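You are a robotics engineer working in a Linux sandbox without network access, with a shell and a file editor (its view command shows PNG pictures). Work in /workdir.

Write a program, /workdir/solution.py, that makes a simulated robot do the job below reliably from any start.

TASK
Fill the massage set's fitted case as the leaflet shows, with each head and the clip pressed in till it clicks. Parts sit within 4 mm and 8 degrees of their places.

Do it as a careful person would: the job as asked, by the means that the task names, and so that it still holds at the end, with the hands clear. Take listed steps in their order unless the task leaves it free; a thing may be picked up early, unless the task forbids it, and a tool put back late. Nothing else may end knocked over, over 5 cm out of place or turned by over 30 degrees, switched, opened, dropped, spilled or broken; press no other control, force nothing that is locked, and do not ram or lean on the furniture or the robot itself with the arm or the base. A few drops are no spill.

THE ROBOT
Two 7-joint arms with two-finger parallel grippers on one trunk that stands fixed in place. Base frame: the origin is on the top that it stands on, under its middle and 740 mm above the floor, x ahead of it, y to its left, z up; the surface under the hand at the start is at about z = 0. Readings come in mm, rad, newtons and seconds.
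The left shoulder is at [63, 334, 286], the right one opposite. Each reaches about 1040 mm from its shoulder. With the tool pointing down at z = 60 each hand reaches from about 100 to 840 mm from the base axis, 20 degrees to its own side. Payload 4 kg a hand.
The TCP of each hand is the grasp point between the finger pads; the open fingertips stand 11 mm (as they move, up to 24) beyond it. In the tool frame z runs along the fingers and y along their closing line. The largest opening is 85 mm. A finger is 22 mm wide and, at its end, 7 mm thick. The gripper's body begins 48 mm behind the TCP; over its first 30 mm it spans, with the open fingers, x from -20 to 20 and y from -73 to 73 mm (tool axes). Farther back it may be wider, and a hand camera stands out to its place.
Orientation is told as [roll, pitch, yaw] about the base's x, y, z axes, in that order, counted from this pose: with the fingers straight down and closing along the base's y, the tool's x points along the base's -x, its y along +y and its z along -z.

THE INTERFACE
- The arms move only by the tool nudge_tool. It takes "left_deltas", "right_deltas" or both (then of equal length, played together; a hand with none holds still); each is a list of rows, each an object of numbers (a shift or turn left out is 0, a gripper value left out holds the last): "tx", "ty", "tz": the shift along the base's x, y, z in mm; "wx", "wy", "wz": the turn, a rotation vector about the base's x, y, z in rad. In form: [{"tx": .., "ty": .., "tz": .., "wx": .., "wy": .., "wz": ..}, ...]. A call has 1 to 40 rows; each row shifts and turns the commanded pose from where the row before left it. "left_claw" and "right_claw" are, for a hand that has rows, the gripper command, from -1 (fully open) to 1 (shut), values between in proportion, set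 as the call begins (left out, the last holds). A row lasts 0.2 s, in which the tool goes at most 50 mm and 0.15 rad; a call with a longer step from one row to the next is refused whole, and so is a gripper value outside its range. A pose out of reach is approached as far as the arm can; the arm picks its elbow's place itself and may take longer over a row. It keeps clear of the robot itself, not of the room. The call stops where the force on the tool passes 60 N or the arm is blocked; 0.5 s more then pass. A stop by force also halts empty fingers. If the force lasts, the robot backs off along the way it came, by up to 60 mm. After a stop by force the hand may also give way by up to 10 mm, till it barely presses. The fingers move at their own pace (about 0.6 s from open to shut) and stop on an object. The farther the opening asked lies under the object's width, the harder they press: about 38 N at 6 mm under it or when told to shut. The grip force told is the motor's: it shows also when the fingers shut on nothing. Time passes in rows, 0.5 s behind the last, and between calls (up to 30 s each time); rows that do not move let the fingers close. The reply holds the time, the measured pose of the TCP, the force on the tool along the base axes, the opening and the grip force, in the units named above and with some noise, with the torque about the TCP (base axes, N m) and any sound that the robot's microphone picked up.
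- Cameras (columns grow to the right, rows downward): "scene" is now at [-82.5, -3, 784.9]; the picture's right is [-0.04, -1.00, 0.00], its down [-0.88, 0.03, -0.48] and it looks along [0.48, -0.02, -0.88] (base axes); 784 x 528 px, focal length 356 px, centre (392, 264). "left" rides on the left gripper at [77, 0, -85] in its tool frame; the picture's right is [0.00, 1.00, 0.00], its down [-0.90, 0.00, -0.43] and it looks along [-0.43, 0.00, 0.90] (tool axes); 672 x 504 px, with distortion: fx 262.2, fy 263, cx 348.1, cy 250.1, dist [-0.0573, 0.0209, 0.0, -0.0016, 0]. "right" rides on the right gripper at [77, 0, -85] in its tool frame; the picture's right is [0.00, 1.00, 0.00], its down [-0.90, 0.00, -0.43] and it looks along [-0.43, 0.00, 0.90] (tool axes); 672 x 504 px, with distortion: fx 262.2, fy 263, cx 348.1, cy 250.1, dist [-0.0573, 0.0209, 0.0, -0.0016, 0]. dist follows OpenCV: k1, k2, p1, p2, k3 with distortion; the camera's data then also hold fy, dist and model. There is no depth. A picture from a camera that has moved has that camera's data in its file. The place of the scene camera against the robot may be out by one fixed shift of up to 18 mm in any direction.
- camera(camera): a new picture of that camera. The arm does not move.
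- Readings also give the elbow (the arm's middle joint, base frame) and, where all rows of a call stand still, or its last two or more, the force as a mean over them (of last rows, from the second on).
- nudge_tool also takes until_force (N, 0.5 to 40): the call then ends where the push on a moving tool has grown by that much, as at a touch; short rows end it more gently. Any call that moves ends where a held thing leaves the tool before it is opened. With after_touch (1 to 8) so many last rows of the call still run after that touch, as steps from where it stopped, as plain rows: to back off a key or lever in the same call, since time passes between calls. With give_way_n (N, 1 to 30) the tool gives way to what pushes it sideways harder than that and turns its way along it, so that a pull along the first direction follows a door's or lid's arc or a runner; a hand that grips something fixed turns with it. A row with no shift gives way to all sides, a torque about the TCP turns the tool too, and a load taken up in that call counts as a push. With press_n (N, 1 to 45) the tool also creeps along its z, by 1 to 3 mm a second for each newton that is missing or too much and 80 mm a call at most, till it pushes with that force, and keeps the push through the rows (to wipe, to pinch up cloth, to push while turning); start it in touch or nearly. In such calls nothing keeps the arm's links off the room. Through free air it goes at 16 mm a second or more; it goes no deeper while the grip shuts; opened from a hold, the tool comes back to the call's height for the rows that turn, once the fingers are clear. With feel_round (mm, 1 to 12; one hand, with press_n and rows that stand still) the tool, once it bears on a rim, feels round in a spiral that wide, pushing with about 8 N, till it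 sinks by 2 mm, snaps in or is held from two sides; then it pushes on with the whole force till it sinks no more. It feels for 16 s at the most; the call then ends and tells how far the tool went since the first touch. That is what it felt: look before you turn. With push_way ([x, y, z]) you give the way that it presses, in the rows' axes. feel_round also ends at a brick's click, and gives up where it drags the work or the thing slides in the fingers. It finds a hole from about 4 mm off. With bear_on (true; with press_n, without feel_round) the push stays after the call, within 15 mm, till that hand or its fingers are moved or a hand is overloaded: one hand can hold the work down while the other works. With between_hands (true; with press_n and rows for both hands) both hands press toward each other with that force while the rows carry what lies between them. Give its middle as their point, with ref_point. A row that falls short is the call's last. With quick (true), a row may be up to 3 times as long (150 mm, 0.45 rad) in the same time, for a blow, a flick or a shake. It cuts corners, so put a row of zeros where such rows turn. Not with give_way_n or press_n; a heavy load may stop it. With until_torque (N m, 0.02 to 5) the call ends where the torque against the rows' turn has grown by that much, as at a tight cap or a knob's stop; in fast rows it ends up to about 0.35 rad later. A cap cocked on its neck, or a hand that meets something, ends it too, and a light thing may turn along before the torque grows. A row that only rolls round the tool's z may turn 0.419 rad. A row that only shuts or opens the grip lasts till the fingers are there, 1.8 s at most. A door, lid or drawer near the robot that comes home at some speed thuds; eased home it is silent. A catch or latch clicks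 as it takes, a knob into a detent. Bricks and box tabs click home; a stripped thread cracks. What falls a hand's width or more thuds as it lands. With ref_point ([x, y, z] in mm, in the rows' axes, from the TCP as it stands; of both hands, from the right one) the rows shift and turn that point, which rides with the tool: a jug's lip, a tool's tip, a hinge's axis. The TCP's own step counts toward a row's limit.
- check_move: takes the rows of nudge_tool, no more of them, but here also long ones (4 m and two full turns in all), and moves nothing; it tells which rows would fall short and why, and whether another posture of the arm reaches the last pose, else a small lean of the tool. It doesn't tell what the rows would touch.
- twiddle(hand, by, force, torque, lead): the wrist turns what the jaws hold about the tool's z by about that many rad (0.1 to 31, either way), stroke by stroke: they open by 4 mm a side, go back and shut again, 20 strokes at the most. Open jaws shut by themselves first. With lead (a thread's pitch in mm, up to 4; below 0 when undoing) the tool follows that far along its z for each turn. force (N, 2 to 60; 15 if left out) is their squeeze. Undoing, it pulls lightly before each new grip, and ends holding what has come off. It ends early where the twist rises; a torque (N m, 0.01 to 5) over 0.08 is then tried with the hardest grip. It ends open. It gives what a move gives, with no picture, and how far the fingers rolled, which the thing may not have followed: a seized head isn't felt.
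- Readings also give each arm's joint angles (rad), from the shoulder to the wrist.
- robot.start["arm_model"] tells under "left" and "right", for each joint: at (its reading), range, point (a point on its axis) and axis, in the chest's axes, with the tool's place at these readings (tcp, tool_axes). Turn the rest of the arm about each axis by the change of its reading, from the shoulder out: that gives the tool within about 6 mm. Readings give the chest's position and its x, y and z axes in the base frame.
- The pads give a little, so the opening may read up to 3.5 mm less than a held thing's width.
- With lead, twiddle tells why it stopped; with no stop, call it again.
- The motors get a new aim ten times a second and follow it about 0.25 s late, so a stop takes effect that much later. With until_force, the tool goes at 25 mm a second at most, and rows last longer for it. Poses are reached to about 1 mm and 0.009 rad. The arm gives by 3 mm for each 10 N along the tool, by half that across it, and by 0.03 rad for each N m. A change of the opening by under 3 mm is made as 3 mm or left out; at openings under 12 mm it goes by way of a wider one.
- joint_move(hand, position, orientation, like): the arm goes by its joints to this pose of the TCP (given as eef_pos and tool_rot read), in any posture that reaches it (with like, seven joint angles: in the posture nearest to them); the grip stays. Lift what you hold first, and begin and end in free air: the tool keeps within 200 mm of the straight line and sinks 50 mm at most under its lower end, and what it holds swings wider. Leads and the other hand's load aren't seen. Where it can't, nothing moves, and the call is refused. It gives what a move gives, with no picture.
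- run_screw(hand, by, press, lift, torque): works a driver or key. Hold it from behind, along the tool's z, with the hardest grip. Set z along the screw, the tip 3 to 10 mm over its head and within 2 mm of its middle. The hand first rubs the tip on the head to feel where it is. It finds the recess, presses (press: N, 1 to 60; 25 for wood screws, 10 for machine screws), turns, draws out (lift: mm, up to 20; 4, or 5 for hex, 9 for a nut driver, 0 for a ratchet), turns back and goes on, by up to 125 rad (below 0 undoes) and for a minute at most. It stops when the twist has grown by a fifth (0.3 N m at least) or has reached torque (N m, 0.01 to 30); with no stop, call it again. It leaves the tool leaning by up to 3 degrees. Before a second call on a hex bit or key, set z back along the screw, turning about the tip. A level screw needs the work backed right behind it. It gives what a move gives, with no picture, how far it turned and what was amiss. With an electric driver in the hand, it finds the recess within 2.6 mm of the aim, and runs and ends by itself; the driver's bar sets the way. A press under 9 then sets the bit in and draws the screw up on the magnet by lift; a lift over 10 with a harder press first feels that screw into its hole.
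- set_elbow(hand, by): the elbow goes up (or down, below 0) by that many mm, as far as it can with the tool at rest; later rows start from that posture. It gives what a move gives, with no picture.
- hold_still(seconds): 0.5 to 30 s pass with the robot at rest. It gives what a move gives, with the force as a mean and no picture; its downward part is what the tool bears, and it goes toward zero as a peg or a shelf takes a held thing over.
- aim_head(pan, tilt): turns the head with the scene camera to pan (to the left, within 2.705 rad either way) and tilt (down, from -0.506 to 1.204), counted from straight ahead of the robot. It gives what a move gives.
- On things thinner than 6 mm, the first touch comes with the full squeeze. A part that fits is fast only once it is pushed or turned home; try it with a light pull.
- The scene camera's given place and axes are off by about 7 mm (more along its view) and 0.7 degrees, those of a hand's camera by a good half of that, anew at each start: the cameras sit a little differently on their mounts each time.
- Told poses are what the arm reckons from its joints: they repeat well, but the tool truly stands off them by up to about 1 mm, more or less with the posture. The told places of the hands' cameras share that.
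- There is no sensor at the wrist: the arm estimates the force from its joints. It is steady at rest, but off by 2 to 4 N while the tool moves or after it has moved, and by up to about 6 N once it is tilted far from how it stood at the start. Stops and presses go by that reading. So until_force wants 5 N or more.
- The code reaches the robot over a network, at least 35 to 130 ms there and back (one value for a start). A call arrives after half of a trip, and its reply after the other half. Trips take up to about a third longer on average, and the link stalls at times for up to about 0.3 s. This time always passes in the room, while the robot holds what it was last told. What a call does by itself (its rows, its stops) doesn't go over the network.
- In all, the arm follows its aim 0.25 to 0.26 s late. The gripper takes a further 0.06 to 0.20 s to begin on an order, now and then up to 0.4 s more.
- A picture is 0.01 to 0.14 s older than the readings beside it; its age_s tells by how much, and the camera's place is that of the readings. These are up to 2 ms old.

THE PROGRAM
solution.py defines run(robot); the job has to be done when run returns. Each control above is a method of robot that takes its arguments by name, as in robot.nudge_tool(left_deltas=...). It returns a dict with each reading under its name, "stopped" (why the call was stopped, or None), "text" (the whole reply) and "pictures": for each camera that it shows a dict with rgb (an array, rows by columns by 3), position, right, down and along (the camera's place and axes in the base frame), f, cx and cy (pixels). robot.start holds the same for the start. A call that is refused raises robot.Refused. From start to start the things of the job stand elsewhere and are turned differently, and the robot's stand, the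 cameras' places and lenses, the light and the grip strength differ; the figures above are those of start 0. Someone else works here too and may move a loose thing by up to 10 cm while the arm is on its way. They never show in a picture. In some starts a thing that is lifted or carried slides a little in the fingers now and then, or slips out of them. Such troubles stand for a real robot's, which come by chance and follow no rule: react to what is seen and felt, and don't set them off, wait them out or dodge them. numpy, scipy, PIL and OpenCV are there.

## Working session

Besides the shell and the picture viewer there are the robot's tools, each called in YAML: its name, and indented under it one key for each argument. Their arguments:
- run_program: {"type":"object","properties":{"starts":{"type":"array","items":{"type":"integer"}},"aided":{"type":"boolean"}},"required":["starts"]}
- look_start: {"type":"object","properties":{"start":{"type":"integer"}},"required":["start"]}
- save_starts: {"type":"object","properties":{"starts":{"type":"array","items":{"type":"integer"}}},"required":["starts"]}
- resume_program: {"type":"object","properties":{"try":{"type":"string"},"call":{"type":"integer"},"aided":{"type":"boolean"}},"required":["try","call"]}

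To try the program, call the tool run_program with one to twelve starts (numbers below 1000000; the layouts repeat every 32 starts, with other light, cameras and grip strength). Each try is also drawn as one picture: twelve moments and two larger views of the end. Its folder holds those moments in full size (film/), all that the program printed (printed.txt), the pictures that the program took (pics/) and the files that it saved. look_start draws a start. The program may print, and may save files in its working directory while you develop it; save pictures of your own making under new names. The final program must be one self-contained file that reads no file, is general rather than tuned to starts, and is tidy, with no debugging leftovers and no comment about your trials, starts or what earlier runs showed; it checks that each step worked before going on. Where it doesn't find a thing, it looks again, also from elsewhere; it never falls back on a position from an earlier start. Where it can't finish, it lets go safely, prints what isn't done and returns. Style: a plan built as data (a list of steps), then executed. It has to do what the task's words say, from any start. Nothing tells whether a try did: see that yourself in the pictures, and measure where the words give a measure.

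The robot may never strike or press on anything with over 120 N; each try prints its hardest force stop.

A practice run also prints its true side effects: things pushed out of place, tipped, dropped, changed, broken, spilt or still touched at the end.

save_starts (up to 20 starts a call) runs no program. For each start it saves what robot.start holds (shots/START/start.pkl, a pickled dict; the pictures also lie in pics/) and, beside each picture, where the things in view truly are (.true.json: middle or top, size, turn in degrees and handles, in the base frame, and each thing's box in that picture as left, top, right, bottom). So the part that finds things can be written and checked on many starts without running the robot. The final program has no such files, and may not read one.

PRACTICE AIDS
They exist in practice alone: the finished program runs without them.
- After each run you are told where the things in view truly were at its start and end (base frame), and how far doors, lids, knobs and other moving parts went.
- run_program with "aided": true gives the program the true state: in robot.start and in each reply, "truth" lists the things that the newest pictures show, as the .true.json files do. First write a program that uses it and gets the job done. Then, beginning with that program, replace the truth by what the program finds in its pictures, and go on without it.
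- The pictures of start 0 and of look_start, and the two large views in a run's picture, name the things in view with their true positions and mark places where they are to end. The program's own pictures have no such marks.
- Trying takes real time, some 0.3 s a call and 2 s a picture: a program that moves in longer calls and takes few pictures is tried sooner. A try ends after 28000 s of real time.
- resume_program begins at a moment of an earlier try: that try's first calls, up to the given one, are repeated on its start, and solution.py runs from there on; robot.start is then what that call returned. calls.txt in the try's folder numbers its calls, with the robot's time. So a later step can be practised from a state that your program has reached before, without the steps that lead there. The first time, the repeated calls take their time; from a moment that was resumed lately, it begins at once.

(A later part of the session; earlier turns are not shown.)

```bash
cd /workdir && ls && wc -l src/*.py && cat build.sh && cat src/1_geometry.py src/2_models.py
```

```text
__pycache__
ba.py
base.py
base2.py
brief.py
build.sh
cal1.py
dev.py
ed.py
exp1.py
exp2.py
exp3.py
exp4.py
exp5.py
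exp6.py
exp7.py
exp_ref.py
fake.py
geo.py
kin0.py
lib.py
mont.py
ov.py
pics
replay.py
runs
shots
solution.py
src
start0
t_arm.py
t_dbg.py
t_find.py
t_find2.py
t_find3.py
t_look.py
t_models.py
t_plan.py
t_survey.py
tmp
truth.py
  159 src/1_geometry.py
  190 src/2_models.py
  259 src/3_vision.py
  146 src/4_arm.py
  232 src/5_finding.py
  302 src/6_cell.py
  209 src/7_ways.py
  381 src/8_job.py
 1878 total
#!/bin/bash
# build.sh [final | extra files]
cd /workdir
if [ "$1" = final ]; then cat src/[0-9]*.py > solution.py; else cat src/[0-9]*.py "$@" dev.py > solution.py; fi
python -m py_compile solution.py && wc -l solution.py
"""Fills the massage set's fitted case in the leaflet's order.

Parts and case are found by fitting 3D models to the camera pictures. The gun, battery, charger
and bottle are laid in from above. The heads and the clip lie on their sides: one hand lifts them
and passes them to the other, which holds them upright and presses them in till they click.
Lengths are in mm; poses are 4 x 4 matrices in the base frame unless named otherwise.
"""
import copy
import heapq
from contextlib import contextmanager, suppress
from dataclasses import dataclass, field
from functools import lru_cache, partial
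from itertools import product

import cv2
import numpy as np
from scipy.linalg import block_diag
from scipy.spatial.transform import Rotation

# The leaflet's steps; the heads of one step, and the last two parts, may come in any order.
PLAN = [
    ("lay", "gun"),
    ("press", "clip"),
    ("press", "ball"), ("press", "flat"), ("press", "bullet"), ("press", "fork"),
    ("press", "cushion"), ("press", "wedge"), ("press", "dome"),
    ("lay", "battery"),
    ("lay", "charger"), ("lay", "bottle"),
]


class Trouble(Exception):
    """A move did not go as planned; the step goes on from the new state."""


class DeadEnd(Exception):
    """A step can't be finished."""


# ---------------------------------------------------------------------------- geometry

def pose(position=(0, 0, 0), axes=np.eye(3)):
    T = np.eye(4)
    T[:3, :3], T[:3, 3] = axes, position
    return T


def shift(x=0.0, y=0.0, z=0.0):
    return pose((x, y, z))


def turn(axis, degrees):
    return pose(axes=Rotation.from_euler(axis, degrees, degrees=True).as_matrix())


def twist(vector):
    """The pose that shifts by vector[:3] and turns by the rotation vector vector[3:]."""
    return pose(vector[:3], Rotation.from_rotvec(vector[3:]).as_matrix())


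def untwist(T):
    return np.r_[T[:3, 3], Rotation.from_matrix(T[:3, :3]).as_rotvec()]


def inverse(T):
    return pose(-T[:3, :3].T @ T[:3, 3], T[:3, :3].T)


def carry(T, points):
    return np.asarray(points, float) @ T[:3, :3].T + T[:3, 3]


def unit(v):
    return v / np.maximum(np.linalg.norm(v, axis=-1, keepdims=True), 1e-9)


def squared_up(axes):
    u, _, v = np.linalg.svd(np.asarray(axes, float))
    return u @ v


def apart(A, B):
    """Distance (mm) and angle (degrees) between two poses."""
    d = untwist(inverse(A) @ B)
    return np.linalg.norm(d[:3]), np.degrees(np.linalg.norm(d[3:]))


def within(A, B, distance, angle):
    return np.less(apart(A, B), (distance, angle)).all()


def angle_between(a, b):
    return np.degrees(np.arccos(np.clip(unit(a) @ unit(b), -1, 1)))


def yaw_of(T):
    return np.degrees(np.arctan2(T[1, 0], T[0, 0]))


def levelled(T):
    """The pose set down flat on the table."""
    return shift(T[0, 3], T[1, 3]) @ turn("z", yaw_of(T))


@dataclass
class Box:
    """A box about the origin of its frame, grown by a radius."""
    frame: np.ndarray
    half: np.ndarray
    radius: float = 0.0

    def moved(self, T):
        return Box(T @ self.frame, self.half, self.radius)

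    def distance(self, points):
        beyond = np.abs((points - self.frame[:3, 3]) @ self.frame[:3, :3]) - self.half
        x, y, z = np.moveaxis(beyond, -1, 0)
        outside = np.sqrt(np.maximum(x, 0) ** 2 + np.maximum(y, 0) ** 2 + np.maximum(z, 0) ** 2)
        return outside + np.minimum(np.maximum(np.maximum(x, y), z), 0) - self.radius

    def hides(self, eye, points, grow):
        """Which of the points lie behind the box, seen from the eye."""
        start = (eye - self.frame[:3, 3]) @ self.frame[:3, :3]
        way = (points - eye) @ self.frame[:3, :3] + 1e-9
        half = self.half + self.radius + grow
        a, b = ((-half - start) / way).T, ((half - start) / way).T
        enter, leave = np.maximum.reduce(np.minimum(a, b)), np.minimum.reduce(np.maximum(a, b))
        return (enter < leave) & (enter > 0) & (enter < 1 - 2 * grow / np.linalg.norm(way, axis=-1))

    def skin(self, pitch):
        """Points spread over the surface."""
        half = self.half + self.radius
        ticks = [np.linspace(-h, h, int(np.ceil(2 * h / pitch)) + 1) for h in half]
        grid = np.stack(np.meshgrid(*ticks), -1).reshape(-1, 3)
        return carry(self.frame, grid[(np.abs(grid) > half - 1e-6).any(1)])


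def box(x, y, z, radius=0.0):
    low, high = np.sort(np.array([x, y, z], float)).T
    return Box(pose((low + high) / 2), (high - low) / 2, radius)


def capsule(a, b, radius):
    a, b = np.asarray(a, float), np.asarray(b, float)
    axes = Rotation.align_vectors([b - a], [[0, 0, 1]])[0].as_matrix()
    return Box(pose((a + b) / 2, axes), np.array([0, 0, np.linalg.norm(b - a) / 2]), radius)


def clearance(points, radii, boxes):
    """The least distance from the balls (..., n, 3) to any of the boxes, per set of balls."""
    least = np.full(points.shape[:-2], 40.0)
    flat, reach = points.reshape(-1, 3), np.max(radii) + 40
    low, high = flat.min(0) - reach, flat.max(0) + reach
    for b in boxes:
        extent = np.abs(b.frame[:3, :3]) @ b.half + b.radius
        if (b.frame[:3, 3] + extent > low).all() and (b.frame[:3, 3] - extent < high).all():
            least = np.minimum(least, (b.distance(points) - radii).min(-1))
    return least


# ---------------------------------------------------------------------------- the things

FOAM_TOP, FLOOR = 30.0, 12.0  # the heights of the foam and of its pockets' floors
# A piece's colour is a hue in degrees, DARK or WHITE. A METAL piece shows only by its outline,
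# and a PLAIN one is not looked for.
DARK, WHITE, METAL, PLAIN = "dark", "white", "metal", "plain"
UPRIGHT, ON_ITS_SIDE, ON_EDGE, UPSIDE_DOWN = np.eye(4), turn("y", 90), turn("x", 90), turn("y", 180)


def lathe(*profile):
    """The convex solid got by turning the (radius, z) pairs about z."""
    a = np.linspace(0, 2 * np.pi, 32, endpoint=False)
    return np.vstack([np.c_[r * np.cos(a), r * np.sin(a), np.full(len(a), z)] for r, z in profile])


def block(x, y, z, rounding=0.0):
    corners = np.array(list(product(x, y, z)), float)
    if not rounding:
        return corners
    outward = np.sign(corners - corners.mean(0))
    ways = unit(np.array([w for w in product((0, 1, 2), repeat=3) if any(w)], float))
    return (corners[:, None] + rounding * outward[:, None] * (ways - 1)).reshape(-1, 3)


def painted(colour, *solids):
    return [(solid, colour) for solid in solids]


@dataclass
class Grip:
    """A way to hold a part, in its frame: the pads close along `across` on the point `at`."""
    at: tuple
    across: tuple
    width: float
    depth: float  # how far the fingertips reach past that point
    rolls: bool = False  # round there, so that the fingers may come from any side
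    cost: float = 0  # for a grip that is only second best


@dataclass
class Part:
    """A part in its own frame: z points up as it sits in the case, from its lowest point."""
    pieces: list  # convex solids with their colours, the most telling one first
    place: np.ndarray  # in the case's frame
    turns: int  # how many turns about z look the same; 0 if it is round
    top_grips: list  # from above when it is upright
    side_grips: list = field(default_factory=list)  # when it lies on its side
    rests: list = field(default_factory=lambda: [UPRIGHT])  # how it can lie, the usual way first
    tops: list = field(default_factory=list)  # where a fingertip feels whether it is right down

    def __post_init__(self):
        self.cloud = np.vstack([solid for solid, _ in self.pieces])
        self.middle = (self.cloud.min(0) + self.cloud.max(0)) / 2
        self.size = np.linalg.norm(self.cloud - self.middle, axis=1).max()
        self.boxes = [box(*zip(solid.min(0), solid.max(0))) for solid, _ in self.pieces]
        self.skin = np.vstack([b.skin(14) for b in self.boxes])
        self.colours = list(dict.fromkeys(c for _, c in self.pieces if c not in (METAL, PLAIN)))

    def resting(self, xy, yaw, rest, level=0.0):
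        """Its pose with the middle over xy, lying on a surface at that level."""
        T = turn("z", yaw) @ rest @ pose(-self.middle)
        return shift(xy[0], xy[1], level - carry(T, self.cloud)[:, 2].min()) @ T

    def alike(self, T):
        """The poses that look the same as T."""
        n = self.turns or 8
        return [T @ turn("z", 360 * k / n) for k in range(n)]


def head(hole, colour, tilt, width, solids, breadth=None):
    """A head that is round, or else `width` thick and `breadth` wide; it lies tilted by `tilt`."""
    stem = lathe((8.6, 0), (10, 1.4), (10, 31))
    length = max(solid[:, 2].max() for solid in solids)
    return Part(painted(colour, stem, *solids), shift(-153 + 51 * hole, 82, FLOOR) @ turn("z", 90),
                turns=2 if breadth else 0,
                top_grips=[Grip((0, 0, 44), (1, 0, 0), width, 14)],
                side_grips=[Grip((0, 0, 10), (0, 1, 0), 20, 11, rolls=True),
                            Grip((0, 0, 10), (1, 0, 0), 20, 11, rolls=True),
                            Grip((0, 0, 43), (0, 1, 0), breadth or width, 9, rolls=not breadth, cost=5),
                            Grip((0, 0, length / 2), (0, 0, 1), length, 9, cost=6)],
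                rests=[turn("y", 90 - tilt), UPRIGHT, ON_EDGE if breadth else UPSIDE_DOWN])


def along(axis, solid, x=0, y=0, z=0):
    """A turned solid laid along x or y."""
    return carry(shift(x, y, z) @ (turn("y", 90) if axis == "x" else turn("x", -90)), solid)


PRONG = lathe((6, 38), (6, 59), (2.8, 66))
PARTS = {
    "gun": Part(
        painted(DARK, along("x", lathe((19, -77.5), (24, -73), (24, 29)), y=48, z=24),
                along("x", lathe((24, 37), (24, 50), (16, 62)), y=48, z=24),
                along("y", lathe((19, -60), (19, 40)), x=-32.5, z=24),
                along("y", lathe((24, -72), (24, -60)), x=-32.5, z=24))
        + painted(94, along("x", lathe((24, 29), (24, 37)), y=48, z=24))
        + painted(METAL, along("x", lathe((12, 62), (12, 77.5)), y=48, z=24)),
        shift(-79.7, -28, FLOOR), 1,
        top_grips=[Grip((-32.5, 7, 24), (1, 0, 0), 38, 5, rolls=True),
                   Grip((3, 48, 24), (0, 1, 0), 48, 5, rolls=True)],
        tops=[(-60, 48, 48), (-32.5, -66, 48)]),
    "clip": Part(
        painted(178, block((-10, 10), (-41, 41), (45, 54)), block((-10, 10), (-41, -33), (0, 54)),
                block((-10, 10), (33, 41), (0, 54))),
        shift(-112.1, -45, FLOOR) @ turn("z", 90), 2,
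        top_grips=[Grip((0, 0, 50), (1, 0, 0), 20, 3)],
        side_grips=[Grip((0, -37, 16), (0, 1, 0), 8, 7), Grip((0, 37, 16), (0, 1, 0), 8, 7),
                    Grip((0, 0, 49.5), (0, 0, 1), 9, 7, cost=1),
                    Grip((0, -37, 16), (1, 0, 0), 20, 7, cost=1), Grip((0, 37, 16), (1, 0, 0), 20, 7, cost=1)],
        rests=[ON_ITS_SIDE, UPRIGHT, UPSIDE_DOWN, ON_EDGE]),
    "ball": head(0, DARK, 12, 38, [lathe(*[(19 * np.sin(a), 47 - 19 * np.cos(a))
                                           for a in np.linspace(0.1, 3.1, 18)])]),
    "flat": head(1, 218, 12, 36, [lathe((11, 30), (18, 37), (18, 50), (16, 52))]),
    "bullet": head(2, 23, 0, 24, [lathe((12, 30), (12, 46), (10.7, 53), (8, 60), (2, 68))]),
    "fork": head(3, 103, -2.5, 18, [block((-9, 9), (-18, 18), (30, 44), 4), PRONG + (0, 12, 0),
                                    PRONG - (0, 12, 0)], breadth=36),
    "cushion": head(4, 2, 0, 35, [lathe((11, 30), (17.5, 35), (17.5, 42)), lathe((15, 42), (15, 46)),
                                  lathe((17.5, 46), (17.5, 53), (8, 58))]),
    "wedge": head(5, 46, 0, 22, [np.vstack([block((-11, 11), (-11, 11), (30, 30)),
                                            block((-11, 11), (-17, 17), (36, 47)),
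                                            block((-2, 2), (-17, 17), (66, 66))])], breadth=34),
    "dome": head(6, 270, 9, 30, [lathe((11, 30), (15, 34), (15, 44), (7, 51))]),
    "battery": Part(
        painted(DARK, block((-17.5, 17.5), (-46, 46), (0, 35), 4)), shift(41, -49, FLOOR), 2,
        top_grips=[Grip((0, y, 27), (1, 0, 0), 35, 8, cost=abs(y) / 6) for y in (0, -20, 20)],
        tops=[(0, -33, 35), (0, 33, 35)]),
    "charger": Part(
        painted(WHITE, block((-22.5, 22.5), (-14.5, 14.5), (0, 45), 3))
        + painted(METAL, *[lathe((2, 45), (2, 64)) + (x, 0, 0) for x in (-9.5, 9.5)]),
        shift(125, -78, FLOOR), 2,
        top_grips=[Grip((0, 0, 35), (0, 1, 0), 29, 12), Grip((0, 0, 35), (1, 0, 0), 45, 12)],
        side_grips=[Grip((0, 0, 9), (0, 1, 0), 29, 9), Grip((0, 0, 9), (1, 0, 0), 45, 9)],
        rests=[UPRIGHT, ON_EDGE, ON_ITS_SIDE], tops=[(0, 0, 64)]),
    "bottle": Part(
        painted(25, lathe((16, 43), (16, 47), (10, 59)), lathe((16, 0), (16, 13)))
        + painted(DARK, lathe((9.7, 59), (9.7, 75))) + painted(PLAIN, lathe((16, 13), (16, 43))),
        shift(125, -5, FLOOR), 0,
        top_grips=[Grip((0, 0, 38), (1, 0, 0), 32, 14)],
        side_grips=[Grip((0, 0, 10), (0, 1, 0), 32, 10, rolls=True)],
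        rests=[UPRIGHT, ON_ITS_SIDE], tops=[(0, 0, 75)]),
}


def rectangle(x, y, width, height):
    return np.array([(-1, -1), (1, -1), (1, 1), (-1, 1)]) * (width / 2, height / 2) + (x, y)


def circle(x, y, radius):
    a = np.linspace(0, 2 * np.pi, 24, endpoint=False)
    return np.c_[x + radius * np.cos(a), y + radius * np.sin(a)]


# The light foam's outline and its dark pockets, in the case's frame.
FOAM = rectangle(0, 0, 372, 222)
POCKETS = [circle(-153 + 51 * k, 82, 10.4) for k in range(7)] + [
    np.array([(-159, -5.5), (-137.7, -5.5), (-137.7, -101.6), (-86.6, -101.6), (-86.6, -5.5),
              (-0.5, -5.5), (-0.5, 45.6), (-159, 45.6)]),
    rectangle(41, -49.1, 38.2, 95.2), rectangle(125.1, -78.1, 48.1, 32), circle(125.1, -5, 17.2),
    rectangle(-149.2, -45.1, 9.2, 21.2), rectangle(-75.1, -45.1, 9.2, 21.2)]
CASE_BOX = box((-190, 190), (-115, 115), (0, FOAM_TOP))
CASE_DARKS = [box(*zip(patch.min(0), patch.max(0)), (FOAM_TOP - 1, FOAM_TOP))
              for patch in (*POCKETS[:7], POCKETS[7][1:5], POCKETS[7][[0, 6]], *POCKETS[8:])]
CASE_DARKS += [box((s * 186, s * 190), (-115, 115), (0, FOAM_TOP)) for s in (-1, 1)]
CASE_DARKS += [box((-190, 190), (s * 111, s * 115), (0, FOAM_TOP)) for s in (-1, 1)]


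def foam_edges():
    """Points on the foam's edges, and the ways from them into the foam."""
    points, ways = [], []
    for corners, side in [(FOAM, -1)] + [(pocket, 1) for pocket in POCKETS]:
        for a, b in zip(corners, np.roll(corners, -1, 0)):
            length = np.linalg.norm(b - a)
            shares = np.linspace(3 / length, 1 - 3 / length, int(length / 6) + 1) if length > 7 else [0.5]
            for share in shares:
                points.append((*(a + share * (b - a)), FOAM_TOP))
                ways.append((side * (b[1] - a[1]) / length, side * (a[0] - b[0]) / length, 0))
    return np.array(points), np.array(ways)


FOAM_EDGES = foam_edges()

# A leaflet's face leans back from its foot, which lies along y; its stand is behind it.
LEAN = turn("y", 27)
LEAFLET_BOX = box((0, 130), (-212, 212), (0, 300)).moved(LEAN)
_RUN = np.linspace(-0.92, 0.92, 16)
LEAFLET_EDGES = (
    carry(LEAN, [(0, 210 * y, 148.5 * (1 + z)) for t in _RUN for y, z in ((t, -1), (t, 1), (-1, t), (1, t))]),
    carry(LEAN, [(0, 0, 1), (0, 0, -1), (0, 1, 0), (0, -1, 0)] * len(_RUN)))
```

```bash
cd /workdir && cat src/4_arm.py
```

```text
# ---------------------------------------------------------------------------- the arms

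DOWN = pose(axes=np.diag([-1.0, 1, -1]))  # the tool pointing straight down
OPEN = 85
STAND = [box((-28, 28), (-28, 28), (0, 20), 20), box((-100, 70), (-25, 25), (85, 105)),
         capsule((0, 0, 0), (0, 0, 85), 20), capsule((0, 0, 105), (-40, 0, 430), 20)]
STAND += [b for y in (-332, 332) for b in (capsule((60, y, 0), (60, y, 286), 48),
                                           capsule((60, y, 285), (60, y, 287), 68))]


def tip_reach(gap):
    """How far the fingertips stand beyond the TCP at that opening."""
    return min(24.0, np.sqrt(57.15 ** 2 - (gap / 2 - 4.9) ** 2) - 32.04)


@lru_cache(None)
def hand_boxes(gap):
    """The hand in the tool's frame: the four boxes of the fingers' ends come first."""
    tip, half = tip_reach(gap), gap / 2
    layers = [(11, half, half + 7, tip - 37.5, tip), (9, half + 7, half + 13, tip - 40, tip - 7),
              (18, half + 1, half + 34, tip - 58, tip - 36), (18, 20, 72, -92, tip - 50)]
    return [box((-x, x), (s * a, s * b), (low, high)) for x, a, b, low, high in layers for s in (-1, 1)] + [
        box((-20, 20), (-42, 42), (-112, -48)), box((66, 102), (-15, 15), (-116, -76)),
        box((37, 75), (-15, 15), (-125, -100)), box((35, 88), (-46, 46), (-168, -122)),
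        box((-57, -35), (-20, 20), (-122, -83))]


@lru_cache(None)
def hand_skin(gap):
    return np.vstack([b.skin(11 if k < 4 else 22) for k, b in enumerate(hand_boxes(gap))])


@dataclass
class Load:
    """A held part and its pose in the tool's frame."""
    name: str
    pose: np.ndarray
    width: float
    misses: tuple = ()  # the tool's poses at which it did not go in

    def boxes(self, tool):
        return [b.moved(tool @ self.pose) for b in PARTS[self.name].boxes]


class Arm:
    """One arm's kinematics, and its state as last read."""

    def __init__(self, side, start):
        model, chest = start["arm_model"][side], np.array(start["chest position"])
        self.side, self.sign = side, 1 if side == "left" else -1
        self.zero = np.array(model["at"])
        self.low, self.high = np.array(model["range"]).T
        self.points, self.axes = np.array(model["point"]) + chest, unit(np.array(model["axis"]))
        self.crosses = np.array([np.cross(np.eye(3), axis) for axis in self.axes])
        self.home = pose(np.array(model["tcp"]) + chest, squared_up(np.array(model["tool_axes"]).T))
        self.load = None
        self.read(start)
        self.aim = self.tool  # the commanded pose
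        self.mount = inverse(self.tool) @ camera_pose(start["pictures"][side])

    def read(self, reply):
        axes = Rotation.from_euler("xyz", reply[f"{self.side}_tool_rot"]).as_matrix()
        self.tool = pose(reply[f"{self.side}_eef_pos"], axes) @ DOWN
        self.joints = np.array(reply[f"{self.side}_joint angles"])
        self.gap = float(reply[f"{self.side}_finger_gap"])
        self.force = np.array(reply[f"{self.side}_force"])

    def forward(self, joints):
        """For rows of joint angles: the tool's poses, and the joints' places and axes."""
        T = np.tile(np.eye(4), (len(joints), 1, 1))
        R, offset = T[:, :3, :3].copy(), T[:, :3, 3].copy()
        points, axes = np.zeros((2, len(joints), 7, 3))
        for k, cross in enumerate(self.crosses):
            points[:, k], axes[:, k] = R @ self.points[k] + offset, R @ self.axes[k]
            angle = (joints[:, k] - self.zero[k])[:, None, None]
            R = R @ (np.eye(3) + np.sin(angle) * cross + (1 - np.cos(angle)) * (cross @ cross))
            offset = points[:, k] - R @ self.points[k]
        T[:, :3, :3], T[:, :3, 3] = R, offset
        return T @ self.home, points, axes

    def solve(self, target, joints, hold_swivel=False):
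        """Moves each row of joint angles till the tool is at the target; tells which get there."""
        for _ in range(25):
            tools, points, axes = self.forward(joints)
            turns = Rotation.from_matrix(target[:3, :3] @ tools[:, :3, :3].transpose(0, 2, 1)).as_rotvec()
            miss = np.c_[(target[:3, 3] - tools[:, :3, 3]) / 400, turns]
            if np.abs(miss).max() < 5e-4:
                break
            J = np.concatenate([np.cross(axes, tools[:, None, :3, 3] - points) / 400, axes], 2)
            J[:, 2] *= not hold_swivel
            step = (J @ np.linalg.solve(J.transpose(0, 2, 1) @ J + 1e-4 * np.eye(6), miss[..., None]))[..., 0]
            joints = joints + step / np.maximum(np.abs(step).max(1, keepdims=True) / 0.6, 1)
        return joints, np.abs(miss).max(1) < 2e-3

    def postures(self, target):
        """Joint angles with the elbow up that put the tool at the target."""
        wrist = carry(target, (0, 0, -309)) - self.points[1]
        swivels = np.array([0, -0.4, 0.4, -0.8, 0.8, -1.25, 1.25])
        bearing = -np.arctan2(wrist[1], wrist[0])
        seeds = np.array([(bearing - 0.7 * s, 0.4, s, 1.6, 0, 1.1, 0) for s in swivels])
        left = target[:3, :3].T @ self.forward(seeds)[0][:, :3, :3]
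        seeds[:, 6] -= np.arctan2(left[:, 1, 0] - left[:, 0, 1], left[:, 0, 0] + left[:, 1, 1])
        joints, there = self.solve(target, seeds, hold_swivel=True)
        joints = (joints + np.pi) % (2 * np.pi) - np.pi
        return joints[there & (self.leeway(joints) > 0.06) & (joints[:, 1] > -0.9)]

    def leeway(self, joints):
        """How far the joints are from their limits."""
        return np.minimum(joints - self.low, self.high - joints).min(-1)

    def links(self, joints):
        """The tool's poses, and the links as (ends, other ends, radius)."""
        tools, points, axes = self.forward(joints)
        shoulder, elbow, wrist = points[:, 1], points[:, 3], points[:, 5]
        return tools, [(0.6 * shoulder + 0.4 * elbow, elbow, 48), (elbow, wrist, 44),
                       (elbow - 20 * axes[:, 3], elbow + 20 * axes[:, 3], 48),
                       (wrist - 10 * axes[:, 5], wrist + 10 * axes[:, 5], 42),
                       (wrist, (tools @ (0, 0, -135, 1))[:, :3], 38)]

    def boxes(self, joints=None, gap=None, load=None):
        """The arm as it stands, or as it would with those joints, opening and load."""
        if joints is None:
            joints, gap, load = self.joints, self.gap, self.load
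        tools, links = self.links(joints[None])
        tool = self.tool if joints is self.joints else tools[0]
        return ([capsule(a[0], b[0], radius) for a, b, radius in links]
                + [capsule(self.points[1], links[0][0][0], 48)]
                + [b.moved(tool) for b in hand_boxes(round(gap))] + (load.boxes(tool) if load else []))

    def room(self, joints, solids):
        """How far the links stay from the solids, for each row of joint angles."""
        links = self.links(joints)[1]
        counts = [int(np.linalg.norm(a[0] - b[0]) / 35) + 2 for a, b, _ in links]
        balls = [np.linspace(a, b, n, axis=1) for (a, b, _), n in zip(links, counts)]
        return clearance(np.concatenate(balls, 1), np.repeat([r for _, _, r in links], counts), solids)


def hand_room(tools, gap, solids, load=None):
    """How far the hand and its load stay from the solids, for each of the tool's poses."""
    skin = hand_skin(round(gap))
    if load:
        skin = np.vstack([skin, carry(load.pose, PARTS[load.name].skin)])
    tools = np.asarray(tools)
    return clearance(skin @ tools[:, :3, :3].transpose(0, 2, 1) + tools[:, None, :3, 3], 0, solids)
```

```bash
cd /workdir && cat src/8_job.py
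```

```text
# ---------------------------------------------------------------------------- the job

# How far a thing may be off, in mm along and in degrees about the axes.
IN_THE_HAND = np.array([1.5, 1, 1, 2, 3, 2])  # a held part, in the tool's axes
SLIPPED = np.array([8, 1.5, 8, 5, 25, 5])
SEEN_CLOSE = np.array([5, 5, 0.7, 0.15, 0.15, 2])  # the case, as one camera sees it
FALLEN = np.array([20, 20, 6, 10, 10, 20])  # a part that may lean on something
TOUCH, PRESSES = 10, (18, 24, 30)  # N
GIVE, SPLAY = 0.57, 0.13  # mm for each N of push by which the arm gives way upward and outward
SEATED, ENTERED = 3, 9  # the heights over its seat up to which a part counts as right down, and as past the rim
MOVES_PER_STEP = 24


class Job(Planner):
    def __init__(self, robot):
        super().__init__(robot)
        self.done = []
        self.lost = {}  # where each missing part was last
        self.way_out = {}  # for a hand that is down among things, the free pose from which it went in

    # ------------------------------------------------------------------------ seeing

    def take_stock(self):
        views = self.survey()
        search = Search(views, self.scenery())
        for name in sorted(PARTS, key=lambda name: -PARTS[name].size):
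            if found := search.find(PARTS[name], PARTS[name].rests[:1]):
                self.poses[name] = found[1]
                if DARK in PARTS[name].colours:
                    search = Search(views, self.scenery() + self.parts())
        self.clutter = Search(views, self.scenery() + self.parts()).clutter()

    def lose(self, name, why):
        self.lost[name] = carry(self.poses.pop(name), PARTS[name].middle)
        raise Trouble(f"the {name} {why}")

    def search_for(self, name, views):
        """The part's likeliest pose on the table, on the foam or in a pocket; or None."""
        part, case = PARTS[name], [CASE_BOX.moved(self.case)]
        known, darks = self.walls + self.leaflets + self.parts(), self.darks()
        measure = partial(fit_part, others=known + case, darks=darks, slack=FALLEN)
        above = Search(views, known + darks * (DARK in part.colours))
        found = [above.find(part, part.rests, level, measure, self.over_case) for level in (FOAM_TOP, FLOOR + 4)]
        found.append(Search(views, known + case).find(part, part.rests, 0, measure))
        return max(filter(None, found), key=lambda option: option[0], default=(0, None))[1]

    def find_again(self, name):
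        """Looks for a missing part where it was and then all over, till it has been seen from close by."""
        part, spot = PARTS[name], self.lost.get(name)
        self.call("hold_still", seconds=1.5)
        views = [self.look(camera) for camera in self.fixes]
        for k in range(6):
            if spot is None:
                views += self.look_over(views, self.table_points(), wanted=2 + k, most=5)
            else:
                close = []
                for arm in sorted(self.arms.values(), key=lambda arm: np.linalg.norm(arm.points[1] - spot)):
                    close += self.circle(arm, spot * (1, 1, 0), (170,), most=3 - len(close))
                views += close
            views.append(self.look("scene"))
            circled, T = spot, self.search_for(name, views)
            spot = None if T is None else carry(T, part.middle)
            if spot is not None and circled is not None and np.hypot(*(spot - circled)[:2]) < 90:
                self.poses[name] = T
                self.clutter = [b for b in self.clutter if np.hypot(*(b.frame[:2, 3] - spot[:2])) > part.size]
                return
        raise DeadEnd(f"the {name} is not in sight")

    def refit(self, stroke, share):
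        """Measures where the part lies, with the camera of the hand that is about to take it."""
        name = stroke.load.name
        if within(self.poses[name], self.place_of(name), 9, 1):  # its pocket holds it
            return self.poses[name]
        found = fit_part(PARTS[name], self.poses[name], [self.look(stroke.arm.side)], self.parts(but=name),
                         self.darks(but=name), reaches=(9, 7, 5, 3, 2, 2))
        if not found.good(share, 15):
            self.failed.append(stroke)
            self.lose(name, "is not where it was")
        self.poses[name] = found.pose
        return found.pose

    def case_in(self, view, arm):
        """The case's pose as this view shows it. If it has been moved, all in it has moved along."""
        others = self.parts() + (arm.load.boxes(arm.tool) if arm.load else [])
        found = fit_case(self.case, [view], others, slack=SEEN_CLOSE)
        if found.good(0.6, 30) and apart(found.pose, self.case)[0] < 4:
            return found.pose
        self.withdraw(arm)
        before, self.case = self.case, self.find_case_anew([self.look("scene"), self.look(arm.side)])[0]
        for name, T in self.poses.items():
            if within(T, before @ PARTS[name].place, 9, 1):
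                self.poses[name] = self.case @ inverse(before) @ T
        raise Trouble("the case is not where it was")

    def check_grip(self, arm):
        load = arm.load
        if load and arm.gap < load.width / 2:
            self.poses[load.name], arm.load = arm.tool @ load.pose, None
            place = self.place_of(load.name)
            if PARTS[load.name].tops and np.hypot(*(self.poses[load.name] - place)[:2, 3]) < 8:
                self.poses[load.name] = place
                raise Trouble(f"the {load.name} slipped out over its pocket")
            self.lose(load.name, "slipped out of the fingers")

    def check_load(self, arm, views):
        """Makes sure that the load is still held, and measures in the views how it sits in the hand."""
        self.check_grip(arm)
        T, frame = arm.tool @ arm.load.pose, arm.tool @ shift(z=10)
        measure = partial(fit_part, PARTS[arm.load.name], views=views, darks=self.darks(), frame=frame)
        best, refined = measure(T, reaches=()), measure(T, slack=IN_THE_HAND)
        if len(views) > 1 or refined.share > best.share + 0.05:
            best = refined
        if not best.good(0.75, 15):
            guesses = [frame @ shift(z=z) @ turn("y", pitch) @ inverse(frame) @ T
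                       for pitch, z in product(range(-45, 46, 15), (0, 6))]
            slipped = max((measure(guess, reaches=(14, 10, 7, 5, 3, 2, 2), slack=SLIPPED) for guess in guesses),
                          key=lambda found: found.share * found.count - sum(apart(found.pose, T)) / 2)
            if slipped.share > best.share + 0.12 and slipped.count > best.count:
                best = slipped
        arm.load.pose = inverse(arm.tool) @ best.pose

    def check_seat(self, name):
        """Feels with a fingertip whether a part that has been laid in is right down in its pocket."""
        for spot in PARTS[name].tops:
            if stroke := self.way_to_touch(name, spot):
                self.go_to_start(stroke)
                self.set_out(stroke, stroke.end)
                if not self.feel(stroke.arm, shift(z=-15) @ stroke.end):
                    self.lose(name, "is not in its pocket")
                if stroke.arm.tool[2, 3] - stroke.end[2, 3] > SEATED:
                    self.press(stroke.arm, PRESSES[0], sink=8)
                high = stroke.arm.tool[2, 3] - stroke.end[2, 3]
                self.withdraw(stroke.arm)
                if high > SEATED:
                    self.poses[name] = shift(z=high * 0.6) @ self.poses[name]
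                    raise Trouble(f"the {name} stands {high:.0f} mm too high")
                if high < -SEATED:
                    self.lose(name, "is not in its pocket")
        self.done.append(name)

    # ------------------------------------------------------------------------ handling

    def go_to_start(self, stroke):
        if not stroke.arm.load and abs(stroke.arm.gap - stroke.opening) > 3:
            self.set_fingers(stroke.arm, stroke.opening)
        with self.relying_on(stroke):
            self.travel(stroke.arm, stroke.postures[0], stroke.postures[1:])

    @contextmanager
    def relying_on(self, stroke):
        """Where the arms don't get to the stroke, another one is chosen next."""
        try:
            yield
        except Trouble:
            if not any(arm.load and arm.gap < arm.load.width / 2 for arm in self.arms.values()):
                self.failed.append(stroke)
            raise

    def give_up_on(self, stroke, why):
        self.failed.append(stroke)
        raise Trouble(f"the {stroke.arm.side} hand {why} the {stroke.load.name}")

    def set_out(self, stroke, end):
        """Makes sure that the stroke's end is in reach, and notes the way back from it."""
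        rows = rows_between(stroke.arm.aim, end, 25)
        if "fall short" in self.call("check_move", **{f"{stroke.arm.side}_deltas": rows})["text"]:
            self.give_up_on(stroke, "falls short with")
        self.way_out[stroke.arm.side] = stroke.start[:3, 3] - stroke.end[:3, 3] + end[:3, 3]

    def withdraw(self, arm):
        """Takes the hand back to the free place from which it went in."""
        if arm.side in self.way_out:
            way = self.way_out[arm.side] - arm.aim[:3, 3]
            self.slide(arm, pose(way / 4) @ arm.aim, step=8)
            self.slide(arm, pose(way * 3 / 4) @ arm.aim)
            del self.way_out[arm.side]

    def grip(self, stroke, end):
        """Shuts the fingers, with the tool about at `end`; that centres the part between them."""
        arm, load = stroke.arm, copy.copy(stroke.load)
        self.set_fingers(arm, 0)
        if not load.width - 5 < arm.gap < load.width + 3:
            self.set_fingers(arm, stroke.opening)
            self.give_up_on(stroke, "got no proper grip on")
        load.pose = pose(carry(inverse(arm.tool), end[:3, 3]) * (1, 0, 1)) @ load.pose
        arm.load = load

    def let_go(self, stroke, T):
        """Opens the fingers and leaves the load at pose T."""
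        self.set_fingers(stroke.arm, stroke.opening)
        self.poses[stroke.load.name], stroke.arm.load = T, None

    def pick(self, stroke):
        arm, name, planned = stroke.arm, stroke.load.name, self.poses[stroke.load.name]
        self.go_to_start(stroke)
        end = self.refit(stroke, 0.55) @ inverse(planned) @ stroke.end
        if not within(end, stroke.end, 5, 6):
            return
        end[2, 3] = stroke.end[2, 3]
        self.set_out(stroke, end)
        self.feel(arm, end)
        if not within(self.refit(stroke, 0.35) @ inverse(planned) @ stroke.end, end, 9, 8):
            raise Trouble(f"the {name} has moved")
        if not within(arm.tool, end, 3, 3):
            self.give_up_on(stroke, "met something on its way to")
        self.grip(stroke, end)
        del self.poses[name]
        self.withdraw(arm)

    def hand_over(self, giving, taking):
        giver, taker = giving.arm, taking.arm
        offset = inverse(giving.end @ giver.load.pose) @ taking.end
        if abs(taker.gap - taking.opening) > 3:
            self.set_fingers(taker, taking.opening)
        with self.relying_on(taking):
            self.travel(giver, giving.postures[1])
            self.travel(taker, taking.postures[0], meeting=True)
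        self.check_load(giver, [self.look(taker.side), self.look(giver.side)])
        end = giver.tool @ giver.load.pose @ offset
        if not within(end, taking.end, 8, 8):
            return
        self.set_out(taking, end)
        self.slide(taker, end @ shift(z=-40))
        self.feel(taker, end)
        self.check_grip(giver)
        if not within(taker.tool, end, 3, 3):
            self.give_up_on(taking, "met something on its way to")
        self.grip(taking, end)
        del self.way_out[taker.side]
        self.set_fingers(giver, giving.opening)
        giver.load, self.way_out[giver.side] = None, giving.start[:3, 3]
        self.withdraw(giver)
        self.check_load(taker, [self.look(taker.side), self.look(giver.side)])

    def set_down(self, stroke):
        arm, T = stroke.arm, stroke.end @ stroke.load.pose
        self.go_to_start(stroke)
        self.check_load(arm, [self.look(arm.side)])
        end = T @ inverse(arm.load.pose)
        if not within(end, stroke.end, 8, 8):
            return
        self.set_out(stroke, end)
        self.feel(arm, shift(z=-8) @ end)
        self.check_grip(arm)
        self.let_go(stroke, shift(z=-carry(T, PARTS[arm.load.name].cloud)[:, 2].min()) @ T)
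        self.withdraw(arm)

    def miss(self, stroke, why):
        """Notes that the load, as it is held now, did not go in by that stroke."""
        self.check_grip(stroke.arm)
        stroke.arm.load.misses += (stroke.end,)
        raise Trouble(f"the {stroke.load.name} {why}")

    def line_up(self, stroke, place):
        """Brings the load just over its place, steering by the hand's camera; tells whether it got there."""
        arm, above = stroke.arm, shift(z=FOAM_TOP + 4 - FLOOR)
        view = self.look(arm.side)
        self.check_load(arm, [view])
        end = self.case_in(view, arm) @ place @ inverse(arm.load.pose)
        if not within(end, stroke.end, 8, 8):
            return False
        self.set_out(stroke, end)
        self.slide(arm, shift(z=85) @ end)
        if self.feel(arm, above @ end):
            self.miss(stroke, "met something on its way in")
        for _ in range(3):
            wanted = above @ self.case_in(self.look(arm.side), arm) @ place @ inverse(arm.load.pose)
            close = within(wanted @ arm.load.pose, arm.tool @ arm.load.pose, 1, 1)
            self.slide(arm, wanted @ inverse(arm.tool) @ arm.aim)
            if close:
                break
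        return True

    def height(self, arm):
        """How much farther the load can be lowered into its pocket."""
        self.check_grip(arm)
        return min((arm.tool @ arm.load.pose)[2, 3] - FLOOR, lowest(arm.tool, arm.gap) - FOAM_TOP)

    def lower_in(self, stroke, allowed):
        """Lowers the load into its pocket; where it stops higher than allowed, the hand feels for the opening."""
        arm = stroke.arm
        self.feel(arm, shift(z=-self.height(arm) - 12) @ arm.aim, force=TOUCH, step=3)
        if self.height(arm) > allowed and not self.clicked:
            self.nudge(arm, [{}] * 2, press_n=TOUCH, feel_round=4, push_way=[0, 0, -1])
            arm.aim = arm.tool
        if self.height(arm) > ENTERED and not self.clicked:
            self.miss(stroke, "stays on the rim")

    def press(self, arm, force, sink):
        """Pushes straight down on something that may sink by that much, and eases off again."""
        start, inward = arm.aim, unit((arm.points[1] - arm.aim[:3, 3]) * (1, 1, 0))
        self.feel(arm, pose(force * (SPLAY * inward - GIVE * UP) - sink * UP) @ start, force=force, step=2)
        eased = shift(z=arm.tool[2, 3] - start[2, 3]) @ start
        self.nudge(arm, rows_between(arm.aim, eased, 8))
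        arm.aim = eased

    def press_home(self, stroke):
        """Presses ever harder till the load clicks, lifting it a little between the tries."""
        arm = stroke.arm
        for k, force in enumerate(PRESSES):
            if self.clicked:
                break
            if k:
                self.feel(arm, shift(z=3) @ arm.aim)
            self.press(arm, force, sink=max(self.height(arm), 2))
        if not self.clicked:
            self.miss(stroke, "does not click")

    def put_in(self, action, stroke):
        name, place = stroke.load.name, inverse(self.case) @ stroke.end @ stroke.load.pose
        self.go_to_start(stroke)
        if not self.line_up(stroke, place):
            return
        self.clicked = False
        self.lower_in(stroke, allowed=ENTERED if action == "press" else SEATED)
        if action == "press":
            self.press_home(stroke)
        self.let_go(stroke, self.place_of(name))
        if self.clicked and action == "press":
            self.done.append(name)
        self.withdraw(stroke.arm)

    # ------------------------------------------------------------------------ the steps

    def advance(self, action, name):
        """Takes the part one move nearer to its place."""
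        for arm in self.arms.values():
            self.withdraw(arm)
            self.check_grip(arm)
        arm = next((arm for arm in self.arms.values() if arm.load), None)
        if arm is None and name not in self.poses:
            self.find_again(name)
        elif arm is None and action == "lay" and within(self.poses[name], self.place_of(name), 1, 1):
            self.check_seat(name)
        elif arm is None and (stroke := self.way_to_take(name, self.poses[name])):
            self.pick(stroke)
        elif arm and (stroke := self.way_in(arm, arm.load)):
            self.put_in(action, stroke)
        elif arm and (strokes := self.way_across(arm, arm.load)):
            self.hand_over(*strokes)
        elif arm and (stroke := self.way_to_set_down(arm, arm.load)):
            self.set_down(stroke)
        elif self.failed:
            self.failed.clear()
        else:
            raise DeadEnd(f"there is no way on for the {name}")

    def carry_out(self, action, name):
        self.failed.clear()
        for _ in range(MOVES_PER_STEP):
            try:
                self.advance(action, name)
            except Trouble as trouble:
                print(f"{name}: {trouble}")
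            if name in self.done:
                return
        raise DeadEnd(f"the {name} did not go in")

    def stand_down(self):
        """Lays down whatever is still held and takes the hands clear."""
        for arm, _ in product(self.arms.values(), range(4)):
            try:
                self.withdraw(arm)
                self.check_grip(arm)
                if arm.load:
                    self.set_down(self.way_to_set_down(arm, arm.load, useful=False) or self.way_straight_down(arm))
            except Trouble as trouble:
                print(trouble)


def run(robot):
    job = Job(robot)
    try:
        job.take_stock()
        for action, name in PLAN:
            job.carry_out(action, name)
    except (Trouble, DeadEnd) as reason:
        print(f"Stopping: {reason}.")
    job.stand_down()
    missing = [name for _, name in PLAN if name not in job.done]
    print(f"Not in the case: {', '.join(missing)}." if missing else "The case is filled.")
```

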